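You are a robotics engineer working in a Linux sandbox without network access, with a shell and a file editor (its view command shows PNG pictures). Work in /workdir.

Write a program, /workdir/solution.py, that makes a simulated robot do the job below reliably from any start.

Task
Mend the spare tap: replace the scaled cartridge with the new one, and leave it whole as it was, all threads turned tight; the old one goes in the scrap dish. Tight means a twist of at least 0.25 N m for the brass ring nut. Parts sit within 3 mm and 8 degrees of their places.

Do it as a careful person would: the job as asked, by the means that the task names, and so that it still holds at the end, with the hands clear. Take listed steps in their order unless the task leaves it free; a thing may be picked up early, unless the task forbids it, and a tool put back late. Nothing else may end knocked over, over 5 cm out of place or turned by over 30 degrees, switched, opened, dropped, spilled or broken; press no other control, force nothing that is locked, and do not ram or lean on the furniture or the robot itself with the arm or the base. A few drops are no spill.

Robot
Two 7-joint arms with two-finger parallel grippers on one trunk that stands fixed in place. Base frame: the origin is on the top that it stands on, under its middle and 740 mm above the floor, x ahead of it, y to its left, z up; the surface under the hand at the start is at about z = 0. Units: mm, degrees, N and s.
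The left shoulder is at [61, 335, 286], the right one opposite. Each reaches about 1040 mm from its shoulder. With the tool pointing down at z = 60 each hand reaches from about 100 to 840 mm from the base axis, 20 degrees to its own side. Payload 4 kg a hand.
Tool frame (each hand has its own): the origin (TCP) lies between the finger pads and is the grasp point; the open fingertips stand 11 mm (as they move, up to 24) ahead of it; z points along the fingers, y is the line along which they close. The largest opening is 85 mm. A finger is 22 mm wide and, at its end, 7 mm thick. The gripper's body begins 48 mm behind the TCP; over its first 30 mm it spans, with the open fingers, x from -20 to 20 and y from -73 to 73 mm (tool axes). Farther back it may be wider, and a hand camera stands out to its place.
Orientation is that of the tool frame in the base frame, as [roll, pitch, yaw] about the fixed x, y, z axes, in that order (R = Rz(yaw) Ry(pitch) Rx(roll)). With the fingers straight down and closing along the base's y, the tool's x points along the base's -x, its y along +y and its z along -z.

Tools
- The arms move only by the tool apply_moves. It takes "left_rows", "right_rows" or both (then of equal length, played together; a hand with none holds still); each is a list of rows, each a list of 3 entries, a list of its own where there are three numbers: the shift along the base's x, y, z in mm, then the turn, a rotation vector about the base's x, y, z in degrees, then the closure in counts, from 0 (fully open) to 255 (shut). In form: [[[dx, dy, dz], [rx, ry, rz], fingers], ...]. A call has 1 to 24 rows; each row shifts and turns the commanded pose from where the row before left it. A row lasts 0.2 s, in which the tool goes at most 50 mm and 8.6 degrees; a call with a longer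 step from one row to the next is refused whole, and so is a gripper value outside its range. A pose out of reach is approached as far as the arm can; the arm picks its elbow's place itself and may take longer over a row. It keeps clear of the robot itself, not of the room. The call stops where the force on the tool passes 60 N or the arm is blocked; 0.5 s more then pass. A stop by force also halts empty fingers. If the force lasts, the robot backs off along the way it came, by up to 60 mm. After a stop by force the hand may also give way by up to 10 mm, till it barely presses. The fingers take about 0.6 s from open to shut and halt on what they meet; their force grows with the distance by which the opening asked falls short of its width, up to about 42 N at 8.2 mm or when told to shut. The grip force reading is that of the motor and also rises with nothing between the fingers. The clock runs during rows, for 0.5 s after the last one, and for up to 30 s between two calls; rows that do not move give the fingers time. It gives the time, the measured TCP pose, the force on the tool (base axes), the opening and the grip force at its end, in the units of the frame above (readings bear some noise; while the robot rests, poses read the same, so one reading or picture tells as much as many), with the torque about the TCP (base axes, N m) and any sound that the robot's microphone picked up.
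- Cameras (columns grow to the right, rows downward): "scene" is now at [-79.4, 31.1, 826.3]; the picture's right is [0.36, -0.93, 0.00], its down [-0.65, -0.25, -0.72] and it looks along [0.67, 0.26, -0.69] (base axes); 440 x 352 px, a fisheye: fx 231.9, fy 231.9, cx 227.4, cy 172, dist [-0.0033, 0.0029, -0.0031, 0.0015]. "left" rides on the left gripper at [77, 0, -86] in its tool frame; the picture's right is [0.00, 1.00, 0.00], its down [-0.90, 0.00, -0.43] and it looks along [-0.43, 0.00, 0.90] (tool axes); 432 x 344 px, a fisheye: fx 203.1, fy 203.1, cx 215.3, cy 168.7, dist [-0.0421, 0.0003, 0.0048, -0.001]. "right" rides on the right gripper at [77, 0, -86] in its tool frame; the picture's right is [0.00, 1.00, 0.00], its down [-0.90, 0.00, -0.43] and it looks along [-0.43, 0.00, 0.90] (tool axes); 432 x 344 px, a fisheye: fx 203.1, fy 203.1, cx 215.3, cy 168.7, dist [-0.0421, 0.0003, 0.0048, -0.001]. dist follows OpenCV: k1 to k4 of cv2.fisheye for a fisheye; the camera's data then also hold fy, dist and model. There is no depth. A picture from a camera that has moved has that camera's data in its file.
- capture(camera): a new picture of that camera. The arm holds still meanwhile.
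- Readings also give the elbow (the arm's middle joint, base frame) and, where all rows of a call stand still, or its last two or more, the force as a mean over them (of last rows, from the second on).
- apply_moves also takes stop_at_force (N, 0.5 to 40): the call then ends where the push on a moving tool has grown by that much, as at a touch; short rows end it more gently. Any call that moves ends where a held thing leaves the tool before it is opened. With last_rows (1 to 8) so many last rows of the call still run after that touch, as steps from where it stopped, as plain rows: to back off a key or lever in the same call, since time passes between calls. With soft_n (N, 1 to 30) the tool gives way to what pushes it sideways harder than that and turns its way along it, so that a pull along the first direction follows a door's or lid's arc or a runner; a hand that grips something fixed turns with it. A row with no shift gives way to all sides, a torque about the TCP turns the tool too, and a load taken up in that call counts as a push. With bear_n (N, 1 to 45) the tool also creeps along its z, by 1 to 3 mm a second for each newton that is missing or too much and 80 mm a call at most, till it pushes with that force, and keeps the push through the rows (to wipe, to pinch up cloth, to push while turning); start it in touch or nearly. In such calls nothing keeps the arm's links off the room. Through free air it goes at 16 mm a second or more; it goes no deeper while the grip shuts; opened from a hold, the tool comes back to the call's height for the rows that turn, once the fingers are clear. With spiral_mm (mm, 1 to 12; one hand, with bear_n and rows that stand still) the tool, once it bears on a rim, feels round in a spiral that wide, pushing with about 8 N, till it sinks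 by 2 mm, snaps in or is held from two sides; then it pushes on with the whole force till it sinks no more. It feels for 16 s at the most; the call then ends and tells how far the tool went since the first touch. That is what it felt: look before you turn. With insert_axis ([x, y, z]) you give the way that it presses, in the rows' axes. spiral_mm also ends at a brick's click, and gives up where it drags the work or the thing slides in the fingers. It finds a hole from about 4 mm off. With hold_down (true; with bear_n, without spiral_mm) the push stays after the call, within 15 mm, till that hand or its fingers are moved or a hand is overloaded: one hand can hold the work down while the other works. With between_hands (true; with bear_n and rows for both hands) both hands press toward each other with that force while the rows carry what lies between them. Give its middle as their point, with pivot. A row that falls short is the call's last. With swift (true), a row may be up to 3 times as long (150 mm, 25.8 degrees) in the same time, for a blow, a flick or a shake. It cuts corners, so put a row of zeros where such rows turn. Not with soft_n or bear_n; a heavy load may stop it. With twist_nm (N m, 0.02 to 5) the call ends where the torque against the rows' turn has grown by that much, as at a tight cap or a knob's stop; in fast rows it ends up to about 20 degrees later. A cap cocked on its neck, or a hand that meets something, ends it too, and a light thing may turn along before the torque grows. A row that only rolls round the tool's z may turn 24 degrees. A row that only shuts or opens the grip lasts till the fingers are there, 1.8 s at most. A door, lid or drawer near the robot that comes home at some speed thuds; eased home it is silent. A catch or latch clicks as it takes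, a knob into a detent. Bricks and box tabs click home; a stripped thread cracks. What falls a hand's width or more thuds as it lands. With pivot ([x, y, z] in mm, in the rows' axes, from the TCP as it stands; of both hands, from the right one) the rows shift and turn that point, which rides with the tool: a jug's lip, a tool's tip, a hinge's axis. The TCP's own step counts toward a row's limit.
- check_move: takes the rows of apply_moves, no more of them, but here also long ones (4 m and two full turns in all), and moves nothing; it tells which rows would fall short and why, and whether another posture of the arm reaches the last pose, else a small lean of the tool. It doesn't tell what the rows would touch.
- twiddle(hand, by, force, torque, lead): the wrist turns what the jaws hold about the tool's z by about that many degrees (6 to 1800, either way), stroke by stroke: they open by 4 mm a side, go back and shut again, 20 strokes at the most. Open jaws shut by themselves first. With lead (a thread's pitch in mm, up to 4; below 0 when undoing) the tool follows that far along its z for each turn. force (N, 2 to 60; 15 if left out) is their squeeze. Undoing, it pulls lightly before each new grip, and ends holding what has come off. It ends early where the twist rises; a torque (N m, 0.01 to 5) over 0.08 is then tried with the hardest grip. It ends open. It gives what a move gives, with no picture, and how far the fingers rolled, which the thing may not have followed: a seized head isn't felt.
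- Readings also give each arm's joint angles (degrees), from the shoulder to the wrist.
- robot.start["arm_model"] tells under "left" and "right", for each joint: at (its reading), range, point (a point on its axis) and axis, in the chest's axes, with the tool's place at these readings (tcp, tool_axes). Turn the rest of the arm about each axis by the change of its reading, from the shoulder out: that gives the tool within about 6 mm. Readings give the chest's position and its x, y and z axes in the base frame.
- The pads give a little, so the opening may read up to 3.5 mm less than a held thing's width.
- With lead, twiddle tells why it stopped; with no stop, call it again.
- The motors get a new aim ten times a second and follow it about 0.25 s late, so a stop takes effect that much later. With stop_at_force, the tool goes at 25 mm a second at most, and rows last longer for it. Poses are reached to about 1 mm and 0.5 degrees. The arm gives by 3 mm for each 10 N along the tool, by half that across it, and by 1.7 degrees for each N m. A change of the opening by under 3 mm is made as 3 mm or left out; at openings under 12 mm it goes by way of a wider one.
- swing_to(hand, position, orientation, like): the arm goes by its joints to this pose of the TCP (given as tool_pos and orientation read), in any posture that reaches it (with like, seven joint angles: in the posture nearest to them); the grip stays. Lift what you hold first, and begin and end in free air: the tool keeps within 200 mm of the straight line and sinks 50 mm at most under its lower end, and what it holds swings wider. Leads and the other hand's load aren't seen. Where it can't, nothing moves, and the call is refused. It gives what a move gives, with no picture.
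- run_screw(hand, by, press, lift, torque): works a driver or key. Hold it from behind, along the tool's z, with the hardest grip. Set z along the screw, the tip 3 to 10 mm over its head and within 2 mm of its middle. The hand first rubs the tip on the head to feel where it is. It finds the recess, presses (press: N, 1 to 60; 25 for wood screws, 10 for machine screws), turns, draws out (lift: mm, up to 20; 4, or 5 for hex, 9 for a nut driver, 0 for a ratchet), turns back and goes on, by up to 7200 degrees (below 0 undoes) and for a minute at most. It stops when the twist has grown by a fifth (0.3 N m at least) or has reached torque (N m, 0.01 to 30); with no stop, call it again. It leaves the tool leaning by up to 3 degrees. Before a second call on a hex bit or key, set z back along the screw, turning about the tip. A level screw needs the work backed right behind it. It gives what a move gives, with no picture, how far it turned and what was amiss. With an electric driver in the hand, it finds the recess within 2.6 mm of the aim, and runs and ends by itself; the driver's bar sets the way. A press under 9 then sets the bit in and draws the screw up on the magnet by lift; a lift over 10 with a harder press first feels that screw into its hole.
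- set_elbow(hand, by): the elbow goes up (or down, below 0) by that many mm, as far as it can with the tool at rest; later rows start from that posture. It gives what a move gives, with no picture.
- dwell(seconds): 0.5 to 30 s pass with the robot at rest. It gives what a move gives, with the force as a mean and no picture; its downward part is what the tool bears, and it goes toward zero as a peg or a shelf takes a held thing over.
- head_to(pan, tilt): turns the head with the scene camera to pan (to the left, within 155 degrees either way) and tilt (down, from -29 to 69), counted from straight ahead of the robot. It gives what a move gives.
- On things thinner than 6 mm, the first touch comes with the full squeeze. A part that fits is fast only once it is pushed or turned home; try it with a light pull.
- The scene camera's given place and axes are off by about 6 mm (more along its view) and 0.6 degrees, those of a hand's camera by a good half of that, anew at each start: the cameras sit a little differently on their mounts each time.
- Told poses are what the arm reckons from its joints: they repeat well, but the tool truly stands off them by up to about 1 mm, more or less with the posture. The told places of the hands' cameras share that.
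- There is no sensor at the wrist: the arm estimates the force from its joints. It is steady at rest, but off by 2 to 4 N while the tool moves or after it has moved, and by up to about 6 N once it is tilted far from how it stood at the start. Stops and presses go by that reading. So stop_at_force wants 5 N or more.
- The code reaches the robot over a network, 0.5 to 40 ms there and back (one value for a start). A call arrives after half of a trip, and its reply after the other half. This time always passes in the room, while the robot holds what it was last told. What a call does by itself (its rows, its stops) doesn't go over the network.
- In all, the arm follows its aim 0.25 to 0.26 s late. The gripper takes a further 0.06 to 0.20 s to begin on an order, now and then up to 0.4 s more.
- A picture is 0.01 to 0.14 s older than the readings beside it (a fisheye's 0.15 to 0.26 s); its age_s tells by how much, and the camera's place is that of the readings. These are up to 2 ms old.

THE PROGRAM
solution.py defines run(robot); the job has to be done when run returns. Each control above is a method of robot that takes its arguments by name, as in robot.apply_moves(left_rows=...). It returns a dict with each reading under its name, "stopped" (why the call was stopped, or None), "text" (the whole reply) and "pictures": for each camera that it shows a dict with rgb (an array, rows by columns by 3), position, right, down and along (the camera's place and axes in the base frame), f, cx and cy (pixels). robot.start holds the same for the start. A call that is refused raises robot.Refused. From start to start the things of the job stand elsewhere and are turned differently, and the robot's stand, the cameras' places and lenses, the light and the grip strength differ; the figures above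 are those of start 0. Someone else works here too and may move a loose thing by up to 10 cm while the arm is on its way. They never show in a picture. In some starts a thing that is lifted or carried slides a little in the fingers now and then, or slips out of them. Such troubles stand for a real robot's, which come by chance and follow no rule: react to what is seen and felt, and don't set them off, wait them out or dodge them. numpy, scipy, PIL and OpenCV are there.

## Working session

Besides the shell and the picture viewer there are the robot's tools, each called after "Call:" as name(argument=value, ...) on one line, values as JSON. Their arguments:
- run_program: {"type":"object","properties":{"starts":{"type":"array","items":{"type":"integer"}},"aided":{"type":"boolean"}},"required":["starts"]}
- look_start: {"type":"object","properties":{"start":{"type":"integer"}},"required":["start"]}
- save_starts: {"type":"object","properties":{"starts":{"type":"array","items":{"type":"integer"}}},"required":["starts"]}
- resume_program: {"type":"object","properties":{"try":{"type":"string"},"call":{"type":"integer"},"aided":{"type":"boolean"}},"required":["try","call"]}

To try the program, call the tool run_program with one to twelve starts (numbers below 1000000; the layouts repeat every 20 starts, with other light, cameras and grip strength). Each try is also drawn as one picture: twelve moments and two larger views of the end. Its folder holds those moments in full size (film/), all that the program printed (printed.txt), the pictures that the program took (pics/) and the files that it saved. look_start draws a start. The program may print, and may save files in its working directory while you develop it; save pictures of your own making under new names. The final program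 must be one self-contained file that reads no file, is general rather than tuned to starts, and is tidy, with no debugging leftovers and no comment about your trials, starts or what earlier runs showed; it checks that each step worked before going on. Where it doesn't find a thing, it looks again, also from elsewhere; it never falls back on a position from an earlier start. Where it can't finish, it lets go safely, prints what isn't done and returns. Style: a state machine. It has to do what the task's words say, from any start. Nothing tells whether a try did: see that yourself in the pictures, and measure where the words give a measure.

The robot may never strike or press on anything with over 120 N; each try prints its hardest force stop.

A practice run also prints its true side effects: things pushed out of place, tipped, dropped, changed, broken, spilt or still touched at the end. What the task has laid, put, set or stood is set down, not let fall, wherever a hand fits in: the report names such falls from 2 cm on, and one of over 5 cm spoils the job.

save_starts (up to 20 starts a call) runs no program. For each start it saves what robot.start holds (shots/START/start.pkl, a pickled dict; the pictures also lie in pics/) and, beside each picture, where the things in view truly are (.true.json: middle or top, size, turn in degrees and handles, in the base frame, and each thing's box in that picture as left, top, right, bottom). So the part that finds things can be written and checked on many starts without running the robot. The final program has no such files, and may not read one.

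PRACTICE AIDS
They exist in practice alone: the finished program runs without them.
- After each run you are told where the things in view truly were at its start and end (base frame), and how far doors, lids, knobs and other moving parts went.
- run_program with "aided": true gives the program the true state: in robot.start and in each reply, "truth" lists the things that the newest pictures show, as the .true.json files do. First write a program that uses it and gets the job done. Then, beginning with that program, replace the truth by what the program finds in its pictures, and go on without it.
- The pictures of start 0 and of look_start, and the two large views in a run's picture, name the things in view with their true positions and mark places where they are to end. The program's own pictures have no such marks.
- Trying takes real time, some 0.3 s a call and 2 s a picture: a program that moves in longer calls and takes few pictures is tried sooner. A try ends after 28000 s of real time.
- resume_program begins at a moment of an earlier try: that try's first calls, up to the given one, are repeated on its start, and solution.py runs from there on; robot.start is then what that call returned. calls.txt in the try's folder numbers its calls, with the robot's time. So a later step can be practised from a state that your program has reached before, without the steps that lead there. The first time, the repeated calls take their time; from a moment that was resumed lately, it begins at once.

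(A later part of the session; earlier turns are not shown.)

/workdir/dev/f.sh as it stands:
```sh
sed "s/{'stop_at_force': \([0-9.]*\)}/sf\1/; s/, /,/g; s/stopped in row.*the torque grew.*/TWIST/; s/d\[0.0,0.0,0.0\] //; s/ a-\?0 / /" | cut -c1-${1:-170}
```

Call:
run_program(starts=[403,405,424,425,426,427,428,429,430,431,432,433], aided=true)

```text
start 403: the program ran to its end; ended at 667 s after 406 calls; force stops 0; side effects: none; picture: runs/037_start403/film.png
truly, at the start (base frame, mm): spare mixer tap middle [212.0, 24.0, 52.0], turned -42.0 degrees; new cartridge middle [256.0, 199.0, 41.0], turned 129.0 degrees; chrome dome cover middle [186.0, 47.0, 111.0], turned -42.0 degrees; mixer handle middle [212.0, 25.0, 149.0], turned -42.0 degrees; scrap dish top [313.0, -220.0, 4.0], turned -94.0 degrees; spare tap leaflet middle [523.0, -42.0, 133.0], turned -87.0 degrees; scrap dish middle [313.0, -220.0, 13.0], turned -94.0 degrees; cartridge board middle [305.0, 250.0, 4.0], turned -84.0 degrees
truly, at the end (base frame, mm): spare mixer tap middle [212.0, 24.0, 52.0], turned -41.0 degrees; new cartridge middle [186.0, 47.0, 113.0], turned 94.0 degrees; brass ring nut middle [132.0, 320.0, 23.0], turned -78.0 degrees; chrome dome cover middle [319.0, 124.0, 19.0], turned -90.0 degrees; mixer handle middle [458.0, -398.0, 12.0], turned 30.0 degrees; scaled cartridge middle [316.0, -220.0, 37.0], turned -149.0 degrees; scrap dish top [313.0, -220.0, 4.0], turned -94.0 degrees; cartridge board middle [305.0, 250.0, 4.0], turned -83.0 degrees; spare tap leaflet middle [529.0, -47.0, 133.0], turned -86.0 degrees
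park (handle): the part slipped out of the fingers
park (ring nut): the part slipped out of the fingers
fetch (ring nut): it is out of reach
fetch (ring nut): it is out of reach
pick_off (ring nut): it is not on the tap
search (ring nut): it is not to be seen
search (ring nut): it is not to be seen
search (ring nut): it is not to be seen
search (ring nut): it is not to be seen
search (ring nut): it is not to be seen
search (ring nut): it is not to be seen
search (ring nut): it is not to be seen
Not done: the handle is on the table.
Not done: the dome cover is on the table.
Not done: the ring nut is not found.
real 1005 calls 406

start 405: the program ran to its end; ended at 628 s after 390 calls; force stops 0; side effects: none; picture: runs/037_start405/film.png
truly, at the start (base frame, mm): spare mixer tap middle [430.0, -9.0, 52.0], turned -101.0 degrees; new cartridge middle [328.0, 231.0, 41.0], turned -155.0 degrees; chrome dome cover middle [437.0, 25.0, 111.0], turned -101.0 degrees; mixer handle middle [430.0, -8.0, 149.0], turned -101.0 degrees; scrap dish top [377.0, -261.0, 4.0], turned -115.0 degrees; cartridge board middle [375.0, 193.0, 4.0], turned -102.0 degrees
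truly, at the end (base frame, mm): spare mixer tap middle [430.0, -9.0, 52.0], turned -101.0 degrees; new cartridge middle [436.0, 25.0, 113.0], turned 134.0 degrees; chrome dome cover middle [436.0, 26.0, 111.0], turned 176.0 degrees; mixer handle middle [430.0, -8.0, 149.0], turned -101.0 degrees; scaled cartridge middle [377.0, -264.0, 37.0], turned -168.0 degrees; scrap dish top [377.0, -261.0, 4.0], turned -115.0 degrees; spare tap leaflet middle [639.0, -31.0, 133.0], turned -91.0 degrees; cartridge board middle [375.0, 193.0, 4.0], turned -102.0 degrees; scrap dish middle [377.0, -261.0, 13.0], turned -115.0 degrees
The ring nut took a twist of 0.58 N m.
The tap is mended.
real 1057 calls 390

start 424: the program ran to its end; ended at 624 s after 385 calls; force stops 0; side effects: none; picture: runs/037_start424/film.png
truly, at the start (base frame, mm): spare mixer tap middle [249.0, 45.0, 52.0], turned -119.0 degrees; new cartridge middle [401.0, 278.0, 41.0], turned -140.0 degrees; chrome dome cover middle [266.0, 75.0, 111.0], turned -119.0 degrees; mixer handle middle [249.0, 45.0, 149.0], turned -119.0 degrees; scrap dish top [388.0, -220.0, 4.0], turned -87.0 degrees; cartridge board middle [371.0, 270.0, 4.0], turned -99.0 degrees; scrap dish middle [388.0, -220.0, 13.0], turned -87.0 degrees; spare tap leaflet middle [640.0, -58.0, 133.0], turned -87.0 degrees
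truly, at the end (base frame, mm): spare mixer tap middle [249.0, 45.0, 52.0], turned -119.0 degrees; new cartridge middle [266.0, 75.0, 113.0], turned 27.0 degrees; chrome dome cover middle [266.0, 76.0, 111.0], turned 142.0 degrees; mixer handle middle [250.0, 46.0, 149.0], turned -119.0 degrees; scaled cartridge middle [391.0, -219.0, 37.0], turned -170.0 degrees; scrap dish top [388.0, -220.0, 4.0], turned -87.0 degrees; cartridge board middle [371.0, 270.0, 4.0], turned -99.0 degrees; mill crank middle [35.0, 175.0, 13.0], turned -178.0 degrees; coarse filter middle [35.0, -105.0, 30.0], turned -96.0 degrees
The ring nut took a twist of 0.58 N m.
The tap is mended.
real 1025 calls 385

start 425: the program ran to its end; ended at 632 s after 399 calls; force stops 0; side effects: none; picture: runs/037_start425/film.png
truly, at the start (base frame, mm): spare mixer tap middle [430.0, -9.0, 52.0], turned -101.0 degrees; new cartridge middle [328.0, 231.0, 41.0], turned -155.0 degrees; chrome dome cover middle [437.0, 25.0, 111.0], turned -101.0 degrees; mixer handle middle [430.0, -8.0, 149.0], turned -101.0 degrees; scrap dish top [377.0, -261.0, 4.0], turned -115.0 degrees; cartridge board middle [375.0, 193.0, 4.0], turned -102.0 degrees; scrap dish middle [377.0, -261.0, 13.0], turned -115.0 degrees
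truly, at the end (base frame, mm): spare mixer tap middle [430.0, -9.0, 52.0], turned -101.0 degrees; new cartridge middle [437.0, 26.0, 113.0], turned 130.0 degrees; chrome dome cover middle [436.0, 26.0, 111.0], turned 177.0 degrees; mixer handle middle [430.0, -8.0, 149.0], turned -101.0 degrees; scaled cartridge middle [380.0, -260.0, 37.0], turned -167.0 degrees; scrap dish top [377.0, -261.0, 4.0], turned -115.0 degrees; spare tap leaflet middle [639.0, -31.0, 133.0], turned -91.0 degrees; cartridge board middle [375.0, 193.0, 4.0], turned -102.0 degrees; scrap dish middle [377.0, -261.0, 13.0], turned -115.0 degrees
The ring nut took a twist of 0.68 N m.
The tap is mended.
real 1111 calls 399

start 426: the program ran to its end; ended at 613 s after 382 calls; force stops 0; side effects: none; picture: runs/037_start426/film.png
truly, at the start (base frame, mm): spare mixer tap middle [393.0, -23.0, 52.0], turned -127.0 degrees; new cartridge middle [463.0, 235.0, 41.0], turned 105.0 degrees; chrome dome cover middle [414.0, 5.0, 111.0], turned -127.0 degrees; mixer handle middle [393.0, -22.0, 149.0], turned -127.0 degrees; scrap dish top [339.0, -325.0, 4.0], turned -117.0 degrees; spare tap leaflet middle [629.0, -50.0, 133.0], turned -91.0 degrees; cartridge board middle [400.0, 215.0, 4.0], turned -121.0 degrees; scrap dish middle [339.0, -325.0, 13.0], turned -117.0 degrees
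truly, at the end (base frame, mm): spare mixer tap middle [393.0, -23.0, 52.0], turned -127.0 degrees; new cartridge middle [414.0, 5.0, 113.0], turned 43.0 degrees; chrome dome cover middle [414.0, 5.0, 111.0], turned 148.0 degrees; mixer handle middle [393.0, -23.0, 149.0], turned -126.0 degrees; scaled cartridge middle [341.0, -328.0, 37.0], turned -178.0 degrees; scrap dish top [339.0, -325.0, 4.0], turned -117.0 degrees; spare tap leaflet middle [629.0, -50.0, 133.0], turned -91.0 degrees; cartridge board middle [400.0, 215.0, 4.0], turned -121.0 degrees
The ring nut took a twist of 0.81 N m.
The tap is mended.
real 1081 calls 382

start 427: the program ran to its end; ended at 711 s after 465 calls; force stops 0; side effects: none; picture: runs/037_start427/film.png
truly, at the start (base frame, mm): spare mixer tap middle [188.0, -14.0, 52.0], turned -132.0 degrees; new cartridge middle [308.0, 241.0, 41.0], turned 139.0 degrees; chrome dome cover middle [212.0, 12.0, 111.0], turned -132.0 degrees; mixer handle middle [189.0, -14.0, 149.0], turned -132.0 degrees; scrap dish top [300.0, -288.0, 4.0], turned -67.0 degrees; spare tap leaflet middle [564.0, -93.0, 133.0], turned -82.0 degrees; cartridge board middle [320.0, 197.0, 4.0], turned -74.0 degrees; scrap dish middle [300.0, -288.0, 13.0], turned -67.0 degrees
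truly, at the end (base frame, mm): spare mixer tap middle [189.0, -14.0, 52.0], turned -132.0 degrees; new cartridge middle [212.0, 12.0, 113.0], turned 31.0 degrees; chrome dome cover middle [212.0, 12.0, 111.0], turned -135.0 degrees; mixer handle middle [189.0, -14.0, 149.0], turned -131.0 degrees; scaled cartridge middle [294.0, -288.0, 37.0], turned -169.0 degrees; scrap dish top [300.0, -288.0, 4.0], turned -67.0 degrees; cartridge board middle [320.0, 197.0, 4.0], turned -74.0 degrees; coarse filter middle [-15.0, -155.0, 30.0], turned -95.0 degrees; mill crank middle [-15.0, 125.0, 13.0], turned -178.0 degrees; spare tap leaflet middle [564.0, -93.0, 133.0], turned -82.0 degrees; scrap dish middle [300.0, -288.0, 13.0], turned -67.0 degrees
fetch (ring nut): the part slipped out of the fingers
The ring nut took a twist of 0.60 N m.
The tap is mended.
real 1181 calls 465

start 428: the program ran to its end; ended at 619 s after 403 calls; force stops 0; side effects: none; picture: runs/037_start428/film.png
truly, at the start (base frame, mm): spare mixer tap middle [351.0, -3.0, 52.0], turned -117.0 degrees; new cartridge middle [278.0, 265.0, 41.0], turned -152.0 degrees; chrome dome cover middle [366.0, 28.0, 111.0], turned -117.0 degrees; mixer handle middle [351.0, -2.0, 149.0], turned -117.0 degrees; scrap dish top [363.0, -252.0, 4.0], turned -53.0 degrees; cartridge board middle [298.0, 230.0, 4.0], turned -125.0 degrees; spare tap leaflet middle [591.0, -61.0, 133.0], turned -92.0 degrees; scrap dish middle [363.0, -252.0, 13.0], turned -53.0 degrees
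truly, at the end (base frame, mm): spare mixer tap middle [351.0, -2.0, 52.0], turned -117.0 degrees; new cartridge middle [367.0, 29.0, 113.0], turned 112.0 degrees; chrome dome cover middle [366.0, 29.0, 111.0], turned -163.0 degrees; mixer handle middle [351.0, -2.0, 149.0], turned -117.0 degrees; scaled cartridge middle [363.0, -253.0, 37.0], turned -164.0 degrees; scrap dish top [363.0, -252.0, 4.0], turned -53.0 degrees; spare tap leaflet middle [591.0, -61.0, 133.0], turned -92.0 degrees; cartridge board middle [298.0, 230.0, 4.0], turned -125.0 degrees; scrap dish middle [363.0, -252.0, 13.0], turned -53.0 degrees
The ring nut took a twist of 0.63 N m.
The tap is mended.
real 1044 calls 403

start 429: the program ran to its end; ended at 628 s after 373 calls; force stops 0; side effects: none; picture: runs/037_start429/film.png
truly, at the start (base frame, mm): spare mixer tap middle [401.0, -9.0, 52.0], turned -61.0 degrees; new cartridge middle [418.0, 194.0, 41.0], turned -103.0 degrees; chrome dome cover middle [384.0, 21.0, 111.0], turned -61.0 degrees; mixer handle middle [401.0, -9.0, 149.0], turned -61.0 degrees; scrap dish top [354.0, -232.0, 4.0], turned -72.0 degrees; cartridge board middle [361.0, 215.0, 4.0], turned -90.0 degrees; scrap dish middle [354.0, -232.0, 13.0], turned -72.0 degrees; spare tap leaflet middle [640.0, -24.0, 133.0], turned -93.0 degrees
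truly, at the end (base frame, mm): spare mixer tap middle [401.0, -9.0, 52.0], turned -61.0 degrees; new cartridge middle [384.0, 22.0, 113.0], turned -130.0 degrees; chrome dome cover middle [384.0, 22.0, 111.0], turned -141.0 degrees; mixer handle middle [401.0, -9.0, 149.0], turned -61.0 degrees; scaled cartridge middle [356.0, -233.0, 37.0], turned -161.0 degrees; scrap dish top [354.0, -232.0, 4.0], turned -72.0 degrees; spare tap leaflet middle [640.0, -24.0, 133.0], turned -93.0 degrees; cartridge board middle [361.0, 215.0, 4.0], turned -90.0 degrees; scrap dish middle [354.0, -232.0, 13.0], turned -72.0 degrees
take_off (ring nut): the part slipped out of the fingers
The ring nut took a twist of 0.53 N m.
The tap is mended.
real 1078 calls 373

start 430: the program ran to its end; ended at 586 s after 368 calls; force stops 0; side effects: none; picture: runs/037_start430/film.png
truly, at the start (base frame, mm): spare mixer tap middle [288.0, 24.0, 52.0], turned -106.0 degrees; new cartridge middle [405.0, 217.0, 41.0], turned 113.0 degrees; chrome dome cover middle [298.0, 57.0, 111.0], turned -106.0 degrees; mixer handle middle [288.0, 24.0, 149.0], turned -106.0 degrees; scrap dish top [344.0, -238.0, 4.0], turned -86.0 degrees; scrap dish middle [344.0, -238.0, 13.0], turned -86.0 degrees; spare tap leaflet middle [612.0, 40.0, 133.0], turned -98.0 degrees; cartridge board middle [362.0, 251.0, 4.0], turned -110.0 degrees
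truly, at the end (base frame, mm): spare mixer tap middle [288.0, 24.0, 52.0], turned -106.0 degrees; new cartridge middle [297.0, 58.0, 113.0], turned 39.0 degrees; chrome dome cover middle [298.0, 58.0, 111.0], turned 157.0 degrees; mixer handle middle [288.0, 25.0, 149.0], turned -106.0 degrees; scaled cartridge middle [349.0, -239.0, 37.0], turned -162.0 degrees; scrap dish top [344.0, -238.0, 4.0], turned -86.0 degrees; cartridge board middle [362.0, 251.0, 4.0], turned -110.0 degrees; spare tap leaflet middle [612.0, 40.0, 133.0], turned -98.0 degrees; coarse filter middle [35.0, -105.0, 30.0], turned -95.0 degrees; mill crank middle [35.0, 175.0, 13.0], turned -178.0 degrees; scrap dish middle [344.0, -238.0, 13.0], turned -86.0 degrees
The ring nut took a twist of 0.77 N m.
The tap is mended.
real 999 calls 368

start 431: the program ran to its end; ended at 666 s after 411 calls; force stops 0; side effects: none; picture: runs/037_start431/film.png
truly, at the start (base frame, mm): spare mixer tap middle [271.0, 34.0, 52.0], turned -57.0 degrees; new cartridge middle [481.0, 168.0, 17.0], turned 62.0 degrees; chrome dome cover middle [252.0, 63.0, 111.0], turned -57.0 degrees; mixer handle middle [271.0, 34.0, 149.0], turned -57.0 degrees; scrap dish top [330.0, -275.0, 4.0], turned -84.0 degrees; cartridge board middle [401.0, 263.0, 4.0], turned -114.0 degrees; spare tap leaflet middle [614.0, 16.0, 133.0], turned -91.0 degrees
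truly, at the end (base frame, mm): spare mixer tap middle [270.0, 33.0, 52.0], turned -56.0 degrees; new cartridge middle [251.0, 62.0, 113.0], turned 134.0 degrees; chrome dome cover middle [251.0, 62.0, 111.0], turned 133.0 degrees; mixer handle middle [269.0, 33.0, 149.0], turned -57.0 degrees; scaled cartridge middle [334.0, -275.0, 37.0], turned -167.0 degrees; scrap dish top [330.0, -275.0, 4.0], turned -84.0 degrees; coarse filter middle [35.0, -105.0, 30.0], turned -96.0 degrees; mill crank middle [35.0, 175.0, 13.0], turned -178.0 degrees; cartridge board middle [401.0, 263.0, 4.0], turned -114.0 degrees; spare tap leaflet middle [614.0, 16.0, 133.0], turned -91.0 degrees
The ring nut took a twist of 0.47 N m.
The tap is mended.
real 1095 calls 411

start 432: the program ran to its end; ended at 586 s after 354 calls; force stops 0; side effects: none; picture: runs/037_start432/film.png
truly, at the start (base frame, mm): spare mixer tap middle [355.0, -12.0, 52.0], turned -46.0 degrees; new cartridge middle [305.0, 198.0, 41.0], turned 48.0 degrees; chrome dome cover middle [330.0, 13.0, 111.0], turned -46.0 degrees; mixer handle middle [354.0, -11.0, 149.0], turned -46.0 degrees; scrap dish top [284.0, -234.0, 4.0], turned -125.0 degrees; spare tap leaflet middle [599.0, -40.0, 133.0], turned -90.0 degrees; scrap dish middle [284.0, -234.0, 13.0], turned -125.0 degrees; cartridge board middle [350.0, 229.0, 4.0], turned -58.0 degrees
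truly, at the end (base frame, mm): spare mixer tap middle [354.0, -12.0, 52.0], turned -46.0 degrees; new cartridge middle [330.0, 12.0, 113.0], turned 27.0 degrees; chrome dome cover middle [330.0, 13.0, 111.0], turned -48.0 degrees; mixer handle middle [353.0, -12.0, 149.0], turned -46.0 degrees; scaled cartridge middle [299.0, -229.0, 37.0], turned -155.0 degrees; scrap dish top [284.0, -234.0, 4.0], turned -125.0 degrees; spare tap leaflet middle [599.0, -40.0, 133.0], turned -90.0 degrees; cartridge board middle [350.0, 229.0, 4.0], turned -58.0 degrees; scrap dish middle [284.0, -234.0, 13.0], turned -125.0 degrees
The ring nut took a twist of 0.57 N m.
The tap is mended.
real 1010 calls 354

start 433: the program ran to its end; ended at 608 s after 382 calls; force stops 0; side effects: none; picture: runs/037_start433/film.png
truly, at the start (base frame, mm): spare mixer tap middle [281.0, -19.0, 52.0], turned -133.0 degrees; new cartridge middle [210.0, 259.0, 41.0], turned 58.0 degrees; chrome dome cover middle [305.0, 6.0, 111.0], turned -133.0 degrees; mixer handle middle [281.0, -19.0, 149.0], turned -133.0 degrees; scrap dish top [269.0, -252.0, 4.0], turned -60.0 degrees; scrap dish middle [269.0, -252.0, 13.0], turned -60.0 degrees; spare tap leaflet middle [527.0, 52.0, 133.0], turned -93.0 degrees; cartridge board middle [239.0, 222.0, 4.0], turned -70.0 degrees
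truly, at the end (base frame, mm): spare mixer tap middle [283.0, -19.0, 52.0], turned -134.0 degrees; new cartridge middle [307.0, 6.0, 113.0], turned 71.0 degrees; chrome dome cover middle [307.0, 6.0, 111.0], turned 131.0 degrees; mixer handle middle [283.0, -19.0, 149.0], turned -134.0 degrees; scaled cartridge middle [267.0, -253.0, 37.0], turned -159.0 degrees; scrap dish top [269.0, -252.0, 4.0], turned -60.0 degrees; spare tap leaflet middle [527.0, 52.0, 133.0], turned -93.0 degrees; cartridge board middle [239.0, 222.0, 4.0], turned -70.0 degrees; scrap dish middle [269.0, -252.0, 13.0], turned -60.0 degrees
The ring nut took a twist of 0.61 N m.
The tap is mended.
real 1007 calls 382
```

```bash
cd /workdir && grep -n ">>>" runs/037_start403/log.txt | head; awk '/ring nut\): the part slipped/{f=1} f' runs/037_start403/log.txt | bash dev/f.sh 200 | head -60; grep -B8 "ring nut): the part slipped" runs/037_start403/log.txt | bash dev/f.sh 200
```

```text
34:>>> park (handle): the part slipped out of the fingers
280:>>> park (ring nut): the part slipped out of the fingers
298:>>> fetch (ring nut): it is out of reach
315:>>> fetch (ring nut): it is out of reach
353:>>> pick_off (ring nut): it is not on the tap
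371:>>> search (ring nut): it is not to be seen
385:>>> search (ring nut): it is not to be seen
401:>>> search (ring nut): it is not to be seen
415:>>> search (ring nut): it is not to be seen
431:>>> search (ring nut): it is not to be seen
>>> park (ring nut): the part slipped out of the fingers
266 418 recover:ring g207  p [82.0,229.6,215.5] F [-0.8,-0.1,-0.6] Tz 0.02 w 16.0 j [71,29,-5,-99]  
267 420 search:ring g0  p [82.0,229.6,215.6] F [-0.8,-0.2,-0.6] Tz 0.01 w 84.6 j [71,29,-5,-99]  
268 424 search:ring d[132.3,-21.1,61.0] a115 g0  p [215.3,209.2,277.1] F [-0.8,0.5,-0.9] Tz 0.01 w 85.0 j [69,51,-15,-9]  
269 427 search:ring d[115.7,-18.5,53.4] a101 g0  p [330.6,191.1,329.8] F [-0.2,0.4,-0.3] Tz 0.13 w 84.6 j [51,44,-35,96]  
   TRUE ring nut [132.0,320.0,23.0] yaw -78.0 tilt 90
   FOUND ring nut [([139.4,321.9,0.0],130,90,0.34),([325.2,205.0,8.0],1,90,0.32),([278.0,204.3,8.0],6,90,0.32)] 0.5s
271 430 search:ring d[-80.6,-191.1,20.2] g0  p [250.0,0.2,349.7] F [0.2,1.9,-0.3] Tz 0.2 w 85.0 j [27,13,-42,101]  
   TRUE ring nut [132.0,320.0,23.0] yaw -78.0 tilt 90
   FOUND ring nut [([133.7,315.7,0.0],100,90,0.38),([133.4,316.2,0.0],100,90,0.32),([270.8,197.5,8.0],4,90,0.26)] 0.7s
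273 436 search:ring d[80.0,-0.2,-19.7] a-160 g0  p [329.6,0.3,330.2] F [-2.7,-1.6,-0.8] Tz 0.06 w 85.0 j [42,17,-12,-44]  
   TRUE ring nut [132.0,320.0,23.0] yaw -78.0 tilt 90
   FOUND ring nut [([138.4,316.2,0.0],119,90,0.5),([139.1,316.6,0.0],123,90,0.49),([158.8,-546.3,8.0],66,90,0.23)] 0.5s
275 440 search:ring d[0.4,-214.9,18.5] a102 g0  p [330.1,-216.1,348.9] F [1.2,0.3,-1.8] Tz 0.08 w 85.0 j [14,-2,-8,91]  
276 441 search:ring d[0.0,-15.4,1.3] a7 g0  p [329.4,-230.6,349.5] F [-0.5,1.2,-0.2] Tz 0.19 w 85.0 j [13,-3,-6,101]  
   FOUND ring nut [] 0.0s
278   CHECK right hand would fall short: row 3,4,5,6,7,8,9 (row 3: the arm would meet the other arm; short by 9.0 mm and 1.0 degrees; no clear posture reaches the last pose from here; it does with the
279   CHECK right hand would fall short: row 3,4,5,6,7,8,9 (row 3: the arm would meet the other arm; short by 9.0 mm and 3.0 degrees; no clear posture reaches the last pose from here; it does with the
>>> fetch (ring nut): it is out of reach
280 442 recover:ring g0  p [329.5,-230.5,349.4] F [-0.5,1.2,-0.3] Tz 0.2 w 85.0 j [13,-3,-6,101]  
281 445.1 SWING right [349.4,-134.9,439.6] [30.4,5.1,-3.7,76.8,0.2,97.9,145.8] None
282 446 search:ring g0  p [349.4,-135.1,439.8] F [-0.6,-1.0,-0.5] Tz 0.06 w 85.0 j [30,5,-4,146]  
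283 449 search:ring d[-19.4,-94.9,-89.8] a-60 g0  p [329.5,-229.8,349.9] F [0.4,1.2,-0.8] Tz 0.29 w 84.6 j [23,-3,3,100]  
   FOUND ring nut [] 0.0s
285 451 search:ring d[0.3,137.9,-11.9] a-66 g0  p [329.7,-91.5,337.8] F [-0.3,-2.5,0.6] Tz 0.09 w 85.0 j [35,7,-8,11]  
286 453 search:ring d[0.2,91.9,-8.0] a-44 g0  p [330.0,0.6,330.7] F [-0.5,0.0,-1.1] Tz 0.12 w 84.6 j [50,16,-1,-41]  
   TRUE ring nut [132.0,320.0,23.0] yaw -78.0 tilt 90
   FOUND ring nut [([138.4,317.4,0.0],122,90,0.5),([139.1,317.8,0.0],126,90,0.48),([317.9,192.6,8.0],153,90,0.15)] 0.5s
288 459 search:ring d[-80.0,-0.6,19.3] a160 g0  p [251.1,-0.0,350.1] F [0.4,-0.3,0.1] Tz 0.14 w 84.6 j [36,12,-30,104]  
   TRUE ring nut [132.0,320.0,23.0] yaw -78.0 tilt 90
   FOUND ring nut [([133.7,315.1,0.0],100,90,0.35),([171.1,-515.8,8.0],112,90,0.25),([263.6,198.5,8.0],105,90,0.22)] 0.6s
290 462 search:ring d[78.9,190.0,-20.1] g0  p [330.1,190.2,329.4] F [-1.3,-1.3,-2.3] Tz 0.22 w 84.6 j [54,42,-24,100]  
   TRUE ring nut [132.0,320.0,23.0] yaw -78.0 tilt 90
   FOUND ring nut [([137.5,320.6,0.0],121,90,0.35),([278.7,204.7,8.0],8,90,0.31),([267.3,212.8,8.0],98,90,0.26)] 0.5s
292   CHECK right hand would fall short: row 2,3,4,5,6,7,8,9 (row 2: joint 6 at its end (1 is at the shoulder); short by 62.0 mm and 57.0 degrees; no clear posture reaches the last pose from here; it 
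>>> fetch (ring nut): it is out of reach
293 463 recover:ring g0  p [330.1,190.0,329.5] F [-1.3,-1.3,-2.3] Tz 0.23 w 85.0 j [54,42,-24,100]  
294 464 search:ring g0  p [330.1,190.0,329.4] F [-1.3,-1.3,-2.3] Tz 0.24 w 85.0 j [54,42,-24,100]  
295 465 search:ring d[-0.1,0.0,0.6] g0  p [329.9,190.1,330.3] F [0.1,-2.0,-2.5] Tz 0.16 w 85.0 j [54,42,-24,100]  
   TRUE ring nut [132.0,320.0,23.0] yaw -78.0 tilt 90
   FOUND ring nut [([137.5,320.6,0.0],121,90,0.34),([264.3,208.1,8.0],95,90,0.24)] 0.3s
297 471 search:ring d[0.1,-190.1,-0.3] a-160 g0  p [329.9,0.9,330.4] F [-1.0,0.1,-0.5] Tz 0.2 w 84.6 j [55,16,5,-39]  
   TRUE ring nut [132.0,320.0,23.0] yaw -78.0 tilt 90
   FOUND ring nut [([138.4,316.2,0.0],123,90,0.49),([138.4,317.2,0.0],130,90,0.48)] 0.4s
299 477 search:ring d[-79.9,-0.9,19.6] a160 g0  p [251.0,1.5,350.7] F [0.5,0.6,-0.9] Tz 0.11 w 85.0 j [44,11,-20,106]  
   TRUE ring nut [132.0,320.0,23.0] yaw -78.0 tilt 90
   FOUND ring nut [([133.6,314.5,0.0],100,90,0.35),([259.0,258.4,8.0],104,90,0.31),([171.1,-515.7,8.0],112,90,0.26)] 0.7s
301 480 search:ring d[79.0,-231.5,-0.7] a-50 g0  p [329.3,-231.0,349.2] F [-1.8,0.1,-0.8] Tz 0.2 w 85.0 j [19,-3,0,101]  
   FOUND ring nut [] 0.0s
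303 481 pick_off:ring g0  p [329.4,-230.8,349.0] F [-1.9,0.2,-0.9] Tz 0.2 w 85.0 j [19,-3,0,100]  
304 482 pick_off:ring d[-79.1,154.7,-74.4] a10 g0  p [250.7,-76.3,274.9] F [-0.9,-2.0,-0.1] Tz 0.08 w 85.0 j [36,5,-18,76]  
305 484 pick_off:ring d[-63.2,123.7,-59.6] a8 g0  p [187.1,48.0,215.1] F [-0.1,-1.2,-0.3] Tz 0.15 w 85.0 j [56,20,-21,59]  
   TRUE ring nut [132.0,320.0,23.0] yaw -78.0 tilt 90
   TAP moved 0.21 [187.0,47.8] [1.4,0.8]
307 485 pick_off:ring d[-0.1,-0.2,-10.1] g0  p [187.8,47.2,205.7] F [-1.3,1.0,-0.5] Tz 0.31 w 84.6 j [56,20,-21,59]  
   TRUE ring nut [132.0,320.0,23.0] yaw -78.0 tilt 90
   TAP moved 0.19 [187.0,48.0] [1.4,1.0]
309 486 pick_off:ring d[-0.8,0.8,-0.7] g0  p [187.4,47.9,204.8] F [0.6,-0.7,-0.6] Tz 0.25 w 85.0 j [56,20,-21,59]  
310 490 pick_off:ring d[0.0,0.0,-76.3] g0 sf7.0 p [186.9,47.9,127.6] F [0.5,-0.4,0.3] Tz 0.28 w 84.6 j [57,27,-19,55]  
311 492 pick_off:ring g255  p [187.1,47.9,127.9] F [-0.4,-0.5,0.4] Tz 0.26 w 34.7 j [57,27,-19,55]  
   TRUE ring nut [74.0,237.0,13.0] yaw -61.0 tilt 0
   FOUND ring nut [([78.8,234.4,0.0],0,0,0.66),([88.9,228.7,0.0],0,0,0.47),([112.0,211.1,0.0],0,180,0.34)] 0.5s
258 412 fetch:ring d[0.0,0.0,-1.9] g84 sf6.0 p [81.9,230.9,24.8] F [0.0,-0.5,-0.2] Tz 0.28 w 57.3 j [63,50,-17,-79]  
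259 413 fetch:ring d[0.0,0.0,1.9] g84  p [81.9,230.8,27.1] F [0.1,-0.8,-0.8] Tz 0.11 w 57.3 j [63,50,-17,-79]  
260 414 fetch:ring g255  p [81.9,230.7,27.1] F [0.3,-1.1,-0.7] Tz 0.13 w 46.8 j [63,50,-17,-79]  
261 416 fetch:ring d[0.0,0.0,187.9] g255  p [81.3,230.8,215.3] F [-0.9,0.4,-0.6] Tz 0.07 w 37.4 j [71,29,-4,-100]  ['heard: thud']
263   CHECK right hand would fall short: row 2,3 (row 2: the arm would meet the other arm; short by 0.0 mm and 5.0 degrees; no clear posture reaches the last pose from here; it does with the tool turn
265 418 park:ring d[4.6,-64.5,-0.2] a62 g255  p [82.1,229.6,215.7] F [-0.7,-0.2,-0.6] Tz 0.02 w 0.0 j [71,29,-5,-99] STOP ['stopped in row 1 (right hand): the held thing left the tool; the commanded p
>>> park (ring nut): the part slipped out of the fingers
```

View /workdir/runs/037_start403/film.png

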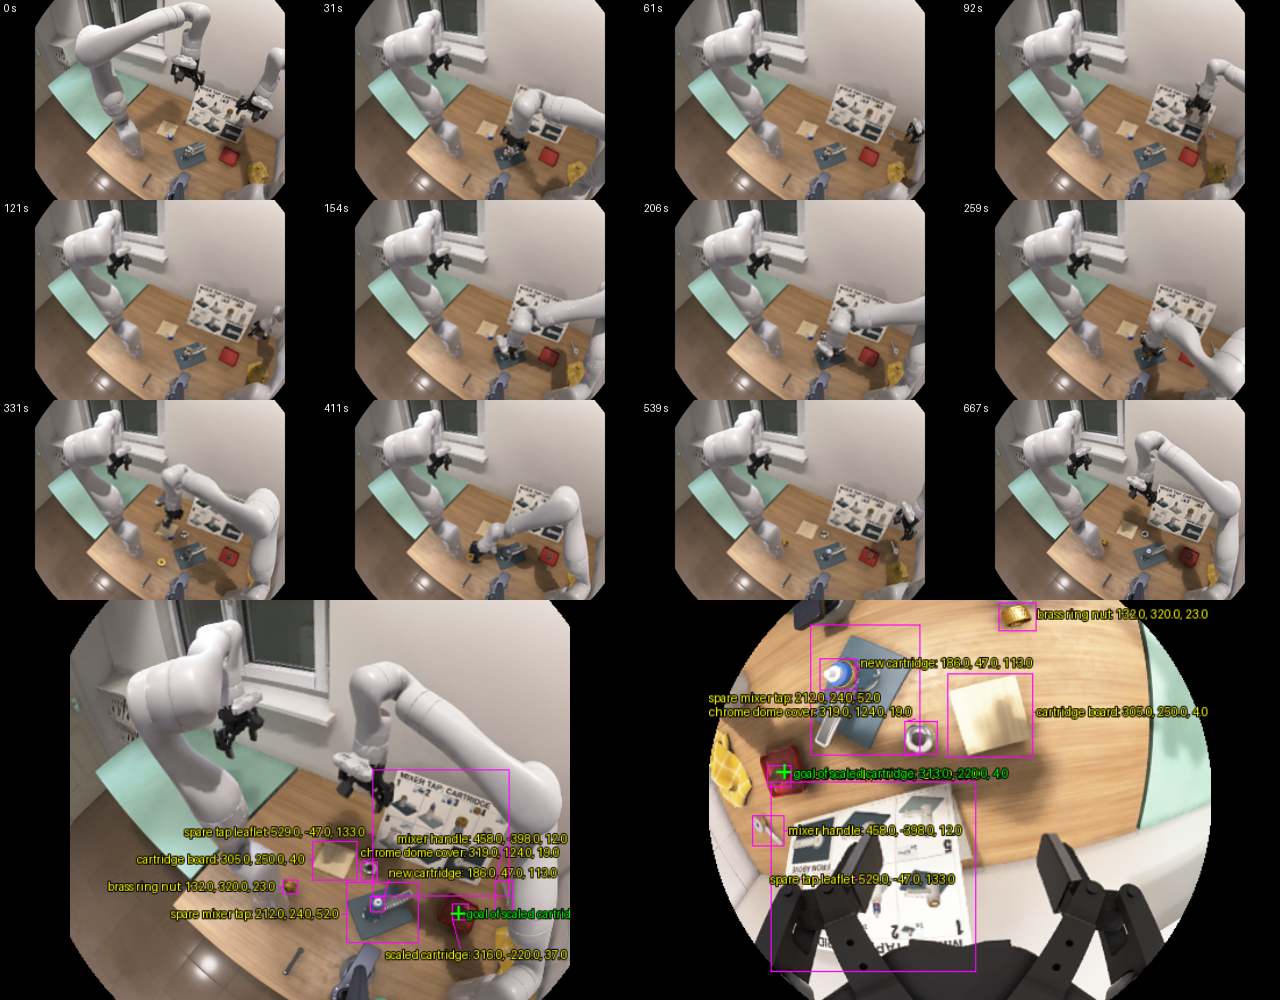

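```bash
cd /workdir && sed -n 20,70p runs/037_start403/log.txt | bash dev/f.sh 190; echo ......; grep -n "park:ring" runs/037_start403/log.txt | bash dev/f.sh 170; sed -n 250,279p runs/037_start403/log.txt | bash dev/f.sh 230
```

```text
   TRUE handle [212.0,25.0,149.0] yaw -42.0 tilt 0
   TAP moved 0.19 [187.2,48.2] [1.3,0.8]
29 48 take_off:handle d[0.3,-0.4,-15.6] g39  p [187.4,48.5,199.1] F [0.0,0.0,0.5] Tz 0.21 w 72.2 j [45,23,-35,52]  
   TRUE handle [212.0,25.0,149.0] yaw -42.0 tilt 0
   TAP moved 0.26 [187.2,48.0] [1.2,0.6]
31 50 take_off:handle d[0.0,0.0,-43.1] g39 sf7.0 p [187.2,48.3,156.3] F [0.1,-0.3,1.5] Tz 0.36 w 72.2 j [47,27,-33,50]  
   TRUE handle [212.0,25.0,149.0] yaw -42.0 tilt 0
   TAP moved 0.27 [187.4,48.1] [1.4,0.6]
33 51 take_off:handle d[0.2,-0.2,-0.3] g39  p [187.8,47.9,155.3] F [-1.5,1.0,0.7] Tz 0.17 w 72.2 j [48,27,-32,49]  
34 53 take_off:handle g255  p [187.2,47.2,155.5] F [-2.0,-1.0,0.6] Tz 0.13 w 48.0 j [48,27,-32,49]  
35 54 take_off:handle d[0.0,0.0,16.0] g255 sf22 p [187.8,48.6,171.8] F [-1.0,-0.3,-2.4] Tz -0.09 w 48.0 j [47,25,-33,50]  ['heard: pop']
36 55 take_off:handle d[0.0,0.0,43.2] g255  p [187.5,48.3,215.5] F [-0.1,-0.5,-0.7] Tz -0.08 w 48.0 j [45,22,-35,53]  
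38 58 park:handle d[166.5,-304.8,-0.3] a-13 g255  p [354.2,-257.5,215.5] F [-0.9,0.9,-1.0] Tz 0.1 w 48.0 j [-3,7,-19,108]  
39 60 park:handle d[74.0,-135.5,-0.2] a-6 g255  p [428.6,-392.8,215.3] F [0.5,-0.6,-0.2] Tz 0.15 w 24.2 j [-18,15,-10,127] STOP ['heard: thud','stopped in row 6 (right hand): the held thing 
>>> park (handle): the part slipped out of the fingers
40 61 recover:handle g135  p [428.6,-392.8,215.3] F [0.2,-0.8,-0.4] Tz 0.13 w 39.8 j [-18,15,-10,127]  
41 62 search:handle g0  p [428.6,-392.8,215.2] F [0.2,-0.9,-0.4] Tz 0.12 w 85.0 j [-18,15,-10,127]  
42 64 search:handle d[-82.2,135.7,112.3] g0  p [345.4,-257.0,328.5] F [0.2,-1.2,-0.8] Tz 0.09 w 85.0 j [-6,-1,-19,107]  
43 65 search:handle d[-16.4,27.1,22.5] g0  p [329.5,-230.2,350.2] F [1.2,-1.6,-0.7] Tz -0.04 w 85.0 j [-3,-3,-22,102]  
   TRUE handle [561.0,-382.0,12.0] yaw -95.0 tilt 174
   FOUND handle [([560.1,-345.6,0.0],-91,180,0.52),([558.8,-348.5,0.0],-90,180,0.51),([531.7,-395.1,0.0],31,270,0.43)] 3.5s
45 71 search:handle d[0.3,153.5,-13.5] a-73 g0  p [329.4,-76.5,336.9] F [-0.9,-1.0,-0.8] Tz 0.08 w 85.0 j [18,11,-31,-3]  
46 73 search:handle d[0.2,76.7,-6.7] a-37 g0  p [329.8,-0.1,330.9] F [0.5,-1.2,0.2] Tz 0.1 w 85.0 j [32,18,-26,-48]  
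   TRUE handle [561.0,-382.0,12.0] yaw -95.0 tilt 174
   FOUND handle [([75.4,132.5,0.0],163,270,0.04),([147.7,-220.5,0.0],-150,90,0.02),([279.7,-242.4,8.0],74,90,0.02)] 1.4s
48 80 search:handle d[-79.8,0.1,19.1] a160 g0  p [251.0,-0.7,351.0] F [1.7,-0.3,-1.0] Tz 0.01 w 85.0 j [14,19,-64,92]  
   TRUE handle [561.0,-382.0,12.0] yaw -95.0 tilt 174
   FOUND handle [([229.9,-56.0,12.0],39,90,0.26)] 0.8s
50 83 search:handle d[79.0,190.7,-21.0] a1 g0  p [330.4,190.2,329.4] F [0.4,-0.9,-0.7] Tz 0.04 w 85.0 j [47,47,-50,92]  
   TRUE handle [561.0,-382.0,12.0] yaw -95.0 tilt 174
   FOUND handle [([326.4,204.3,8.0],-179,270,0.37),([567.5,341.5,0.0],-146,90,0.03),([328.3,-124.0,0.0],134,90,0.01)] 2.2s
   GRIP 599 10.0 30.0 None  worth -20.2 tried 1
53 87 fetch:handle g21  p [330.4,190.0,329.6] F [0.5,-0.9,-0.6] Tz 0.05 w 78.4 j [47,47,-50,92]  
55 92 fetch:handle d[123.7,-288.4,-61.7] a-157 g21  p [454.0,-97.7,269.0] F [0.2,0.3,-1.1] Tz 0.02 w 78.4 j [17,24,-20,-25]  
56 94 fetch:handle d[70.7,-164.8,-35.3] a-90 g21  p [525.1,-262.2,234.1] F [-1.5,1.7,-2.0] Tz 0.08 w 78.4 j [10,25,4,-83]  
57 96 fetch:handle d[35.3,-82.4,-17.6] a-45 g21  p [559.8,-344.2,216.3] F [-1.0,0.2,0.3] Tz 0.01 w 78.4 j [7,30,14,-113]  
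58 98 fetch:handle d[0.3,-1.4,-1.3] g21  p [560.5,-345.1,215.2] F [-0.8,-0.7,-2.2] Tz 0.17 w 78.4 j [0,28,11,-104]  
   TRUE handle [561.0,-382.0,12.0] yaw -95.0 tilt 174
   FOUND handle [([565.1,-348.1,0.0],-94,180,0.7),([565.6,-348.1,0.0],-95,180,0.69),([555.6,-413.3,0.0],74,180,0.35)] 2.6s
60 101 fetch:handle d[3.1,-5.3,0.0] a-3 g21  p [563.9,-350.9,215.2] F [-1.8,1.2,-0.6] Tz 0.15 w 78.4 j [0,28,12,-105]  
61 107 fetch:handle d[0.0,0.0,-119.3] g21 sf7.0 p [563.6,-350.7,95.2] F [-0.7,-0.9,0.2] Tz 0.33 w 78.4 j [-2,37,9,-99]  
62 108 fetch:handle d[0.0,0.0,-14.9] g21 sf7.0 p [563.2,-350.9,79.8] F [-0.9,-0.2,0.8] Tz 0.3 w 78.4 j [-2,39,9,-98]  
   TRUE handle [561.0,-382.0,12.0] yaw -95.0 tilt 174
   FOUND handle [([565.7,-346.9,0.0],-95,180,0.78),([565.4,-346.4,0.0],-95,180,0.78),([561.0,-425.2,0.0],95,0,0.36)] 2.5s
64 112 fetch:handle d[0.9,1.7,0.0] a-2 g21  p [564.8,-348.9,80.2] F [-0.6,-1.2,0.2] Tz 0.24 w 78.4 j [-2,39,9,-100]  
65 114 fetch:handle d[0.0,0.0,-52.7] g21 sf7.0 p [564.2,-349.3,26.7] F [-0.9,-0.2,1.1] Tz 0.36 w 78.4 j [-3,44,7,-96]  
   TRUE handle [561.0,-382.0,12.0] yaw -95.0 tilt 174
   FOUND handle [([564.4,-348.8,0.0],-95,180,0.72),([564.4,-349.0,0.0],-95,180,0.72),([556.9,-415.7,0.0],90,0,0.34)] 2.5s
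67 118 fetch:handle d[0.0,0.0,-8.1] g21 sf6.0 p [564.1,-349.2,19.8] F [-0.7,-0.3,0.0] Tz 0.26 w 78.4 j [-3,45,7,-96]  
68 119 fetch:handle d[0.0,0.0,8.1] g21  p [564.9,-349.1,27.7] F [-1.5,-0.1,-0.8] Tz -0.01 w 78.4 j [-3,44,7,-96]  
69 121 fetch:handle g255  p [564.9,-349.2,27.8] F [-1.8,-0.2,-1.0] Tz 0.01 w 48.0 j [-3,44,7,-96]  
......
164:163 276 park:ring d[-91.8,96.6,-0.5] a-177 g255  p [95.8,144.0,215.0] F [0.3,0.7,-2.0] Tz 0.06 w 47.2 j [106,29,32,-86]  
165:164 278 park:ring d[-15.3,16.1,-0.1] a-30 g255  p [80.8,160.0,215.7] F [0.4,-0.9,-0.3] Tz 0.15 w 47.2 j [112,32,40,-114]  
166:165 280 park:ring d[-0.8,0.0,-150.7] g255  p [79.7,159.5,64.8] F [0.6,0.2,-1.2] Tz 0.28 w 47.2 j [108,44,33,-107]  
167:166 285 park:ring d[0.0,0.0,-47.1] g255 sf6.0 p [79.8,159.8,25.5] F [0.4,-0.2,-0.3] Tz 0.19 w 47.2 j [106,48,30,-105] STOP 
168:167 286 park:ring d[0.0,0.0,-25.5] g255 sf6.0 p [79.8,159.8,25.4] F [-0.4,-0.2,-0.7] Tz 0.2 w 47.2 j [106,48,30,-105] STOP 
169:168 287 park:ring g66  p [79.8,159.9,25.4] F [-0.6,0.3,-1.1] Tz 0.19 w 63.6 j [106,48,30,-105]  
170:169 289 park:ring d[0.0,0.0,189.6] g66  p [80.7,159.8,215.6] F [0.2,0.5,-2.7] Tz 0.08 w 63.6 j [111,32,38,-115]  
279:265 418 park:ring d[4.6,-64.5,-0.2] a62 g255  p [82.1,229.6,215.7] F [-0.7,-0.2,-0.6] Tz 0.02 w 0.0 j [71,29,-5,-99] STOP ['stopped in row 1 (right hand): the held th
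   GRIP -47 0.0 30.0 90.0  worth 34.5 tried 1
239 393 fetch:ring g24  p [79.9,160.4,215.3] F [-1.1,-0.8,-1.9] Tz 0.01 w 77.2 j [94,29,10,-131]  
240 394 fetch:ring d[-0.4,25.9,-0.3] g24  p [80.3,186.6,214.8] F [-1.9,-1.5,-1.0] Tz 0.11 w 77.2 j [93,32,10,-130]  
   TRUE ring nut [74.0,237.0,13.0] yaw -61.0 tilt 0
   FOUND ring nut [([74.2,237.0,0.0],0,0,0.8),([74.2,238.6,0.0],0,180,0.6),([77.1,231.1,0.0],15,90,0.56)] 0.7s
242   CHECK right hand would fall short: row 1,2,3,4,5,6,7,8,9 (row 1: the arm would meet the other arm; short by 6.0 mm and 26.0 degrees; another posture of the arm reaches the last pose)
243   CHECK right hand would fall short: row 1,2,3,4,5,6,7,8,9 (row 1: the arm would meet the other arm; short by 6.0 mm and 23.0 degrees; another posture of the arm reaches the last pose)
244   CHECK right hand would fall short: row 1,2,3,4,5,6,7,8,9 (row 1: the arm would meet the other arm; short by 6.0 mm and 26.0 degrees; another posture of the arm reaches the last pose)
245   CHECK right hand would fall short: row 1,2,3,4,5,6,7,8,9 (row 1: the arm would meet the other arm; short by 6.0 mm and 23.0 degrees; another posture of the arm reaches the last pose)
   GRIP -46 30.0 10.0 None  worth -17.1 tried 1
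247 396 fetch:ring g84  p [80.3,186.5,214.9] F [-2.0,-1.5,-1.0] Tz 0.11 w 57.3 j [93,32,10,-130]  
248   CHECK right hand would fall short: row 2,3 (row 2: the arm would meet the other arm; short by 9.0 mm and 0.0 degrees; no clear posture reaches the last pose from here; it does with the tool turned by [15.0
249 398 fetch:ring d[-6.1,50.5,0.1] a1 g84  p [73.6,237.0,215.3] F [-0.8,0.5,0.6] Tz 0.09 w 57.3 j [72,30,-5,-102]  
   TRUE ring nut [74.0,237.0,13.0] yaw -61.0 tilt 0
   FOUND ring nut [([74.1,238.3,0.0],0,0,0.96),([74.8,237.6,0.0],0,0,0.95)] 0.3s
251 400 fetch:ring d[6.0,-4.4,0.0] g84  p [79.5,232.9,215.5] F [-0.3,-0.8,-1.0] Tz 0.17 w 57.3 j [70,29,-6,-100]  
252 405 fetch:ring d[0.0,0.0,-119.6] g84 sf7.0 p [80.0,233.1,95.0] F [-1.7,0.0,1.0] Tz 0.19 w 57.3 j [66,41,-12,-86]  
253 406 fetch:ring d[0.0,0.0,-24.9] g84 sf7.0 p [80.1,232.6,69.7] F [0.2,0.4,0.0] Tz 0.3 w 57.3 j [65,44,-14,-83]  
   TRUE ring nut [74.0,237.0,13.0] yaw -61.0 tilt 0
   FOUND ring nut [([76.9,236.3,0.0],0,0,0.93),([77.6,235.9,0.0],0,0,0.93),([76.6,235.8,0.0],0,0,0.92)] 0.7s
255 408 fetch:ring d[2.3,-2.1,0.0] g84  p [82.1,231.1,70.2] F [-1.5,1.0,-0.2] Tz 0.23 w 57.3 j [65,44,-13,-84]  
256 411 fetch:ring d[0.0,0.0,-43.4] g84 sf7.0 p [82.1,230.8,27.0] F [-1.0,-1.7,-0.8] Tz 0.18 w 57.3 j [63,50,-17,-79]  
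   TRUE ring nut [74.0,237.0,13.0] yaw -61.0 tilt 0
   FOUND ring nut [([78.8,234.4,0.0],0,0,0.66),([88.9,228.7,0.0],0,0,0.47),([112.0,211.1,0.0],0,180,0.34)] 0.5s
258 412 fetch:ring d[0.0,0.0,-1.9] g84 sf6.0 p [81.9,230.9,24.8] F [0.0,-0.5,-0.2] Tz 0.28 w 57.3 j [63,50,-17,-79]  
259 413 fetch:ring d[0.0,0.0,1.9] g84  p [81.9,230.8,27.1] F [0.1,-0.8,-0.8] Tz 0.11 w 57.3 j [63,50,-17,-79]  
260 414 fetch:ring g255  p [81.9,230.7,27.1] F [0.3,-1.1,-0.7] Tz 0.13 w 46.8 j [63,50,-17,-79]  
261 416 fetch:ring d[0.0,0.0,187.9] g255  p [81.3,230.8,215.3] F [-0.9,0.4,-0.6] Tz 0.07 w 37.4 j [71,29,-4,-100]  ['heard: thud']
263   CHECK right hand would fall short: row 2,3 (row 2: the arm would meet the other arm; short by 0.0 mm and 5.0 degrees; no clear posture reaches the last pose from here; it does with the tool turned by [10.0
265 418 park:ring d[4.6,-64.5,-0.2] a62 g255  p [82.1,229.6,215.7] F [-0.7,-0.2,-0.6] Tz 0.02 w 0.0 j [71,29,-5,-99] STOP ['stopped in row 1 (right hand): the held thing left the tool; the commanded pose is now the measured one']
```

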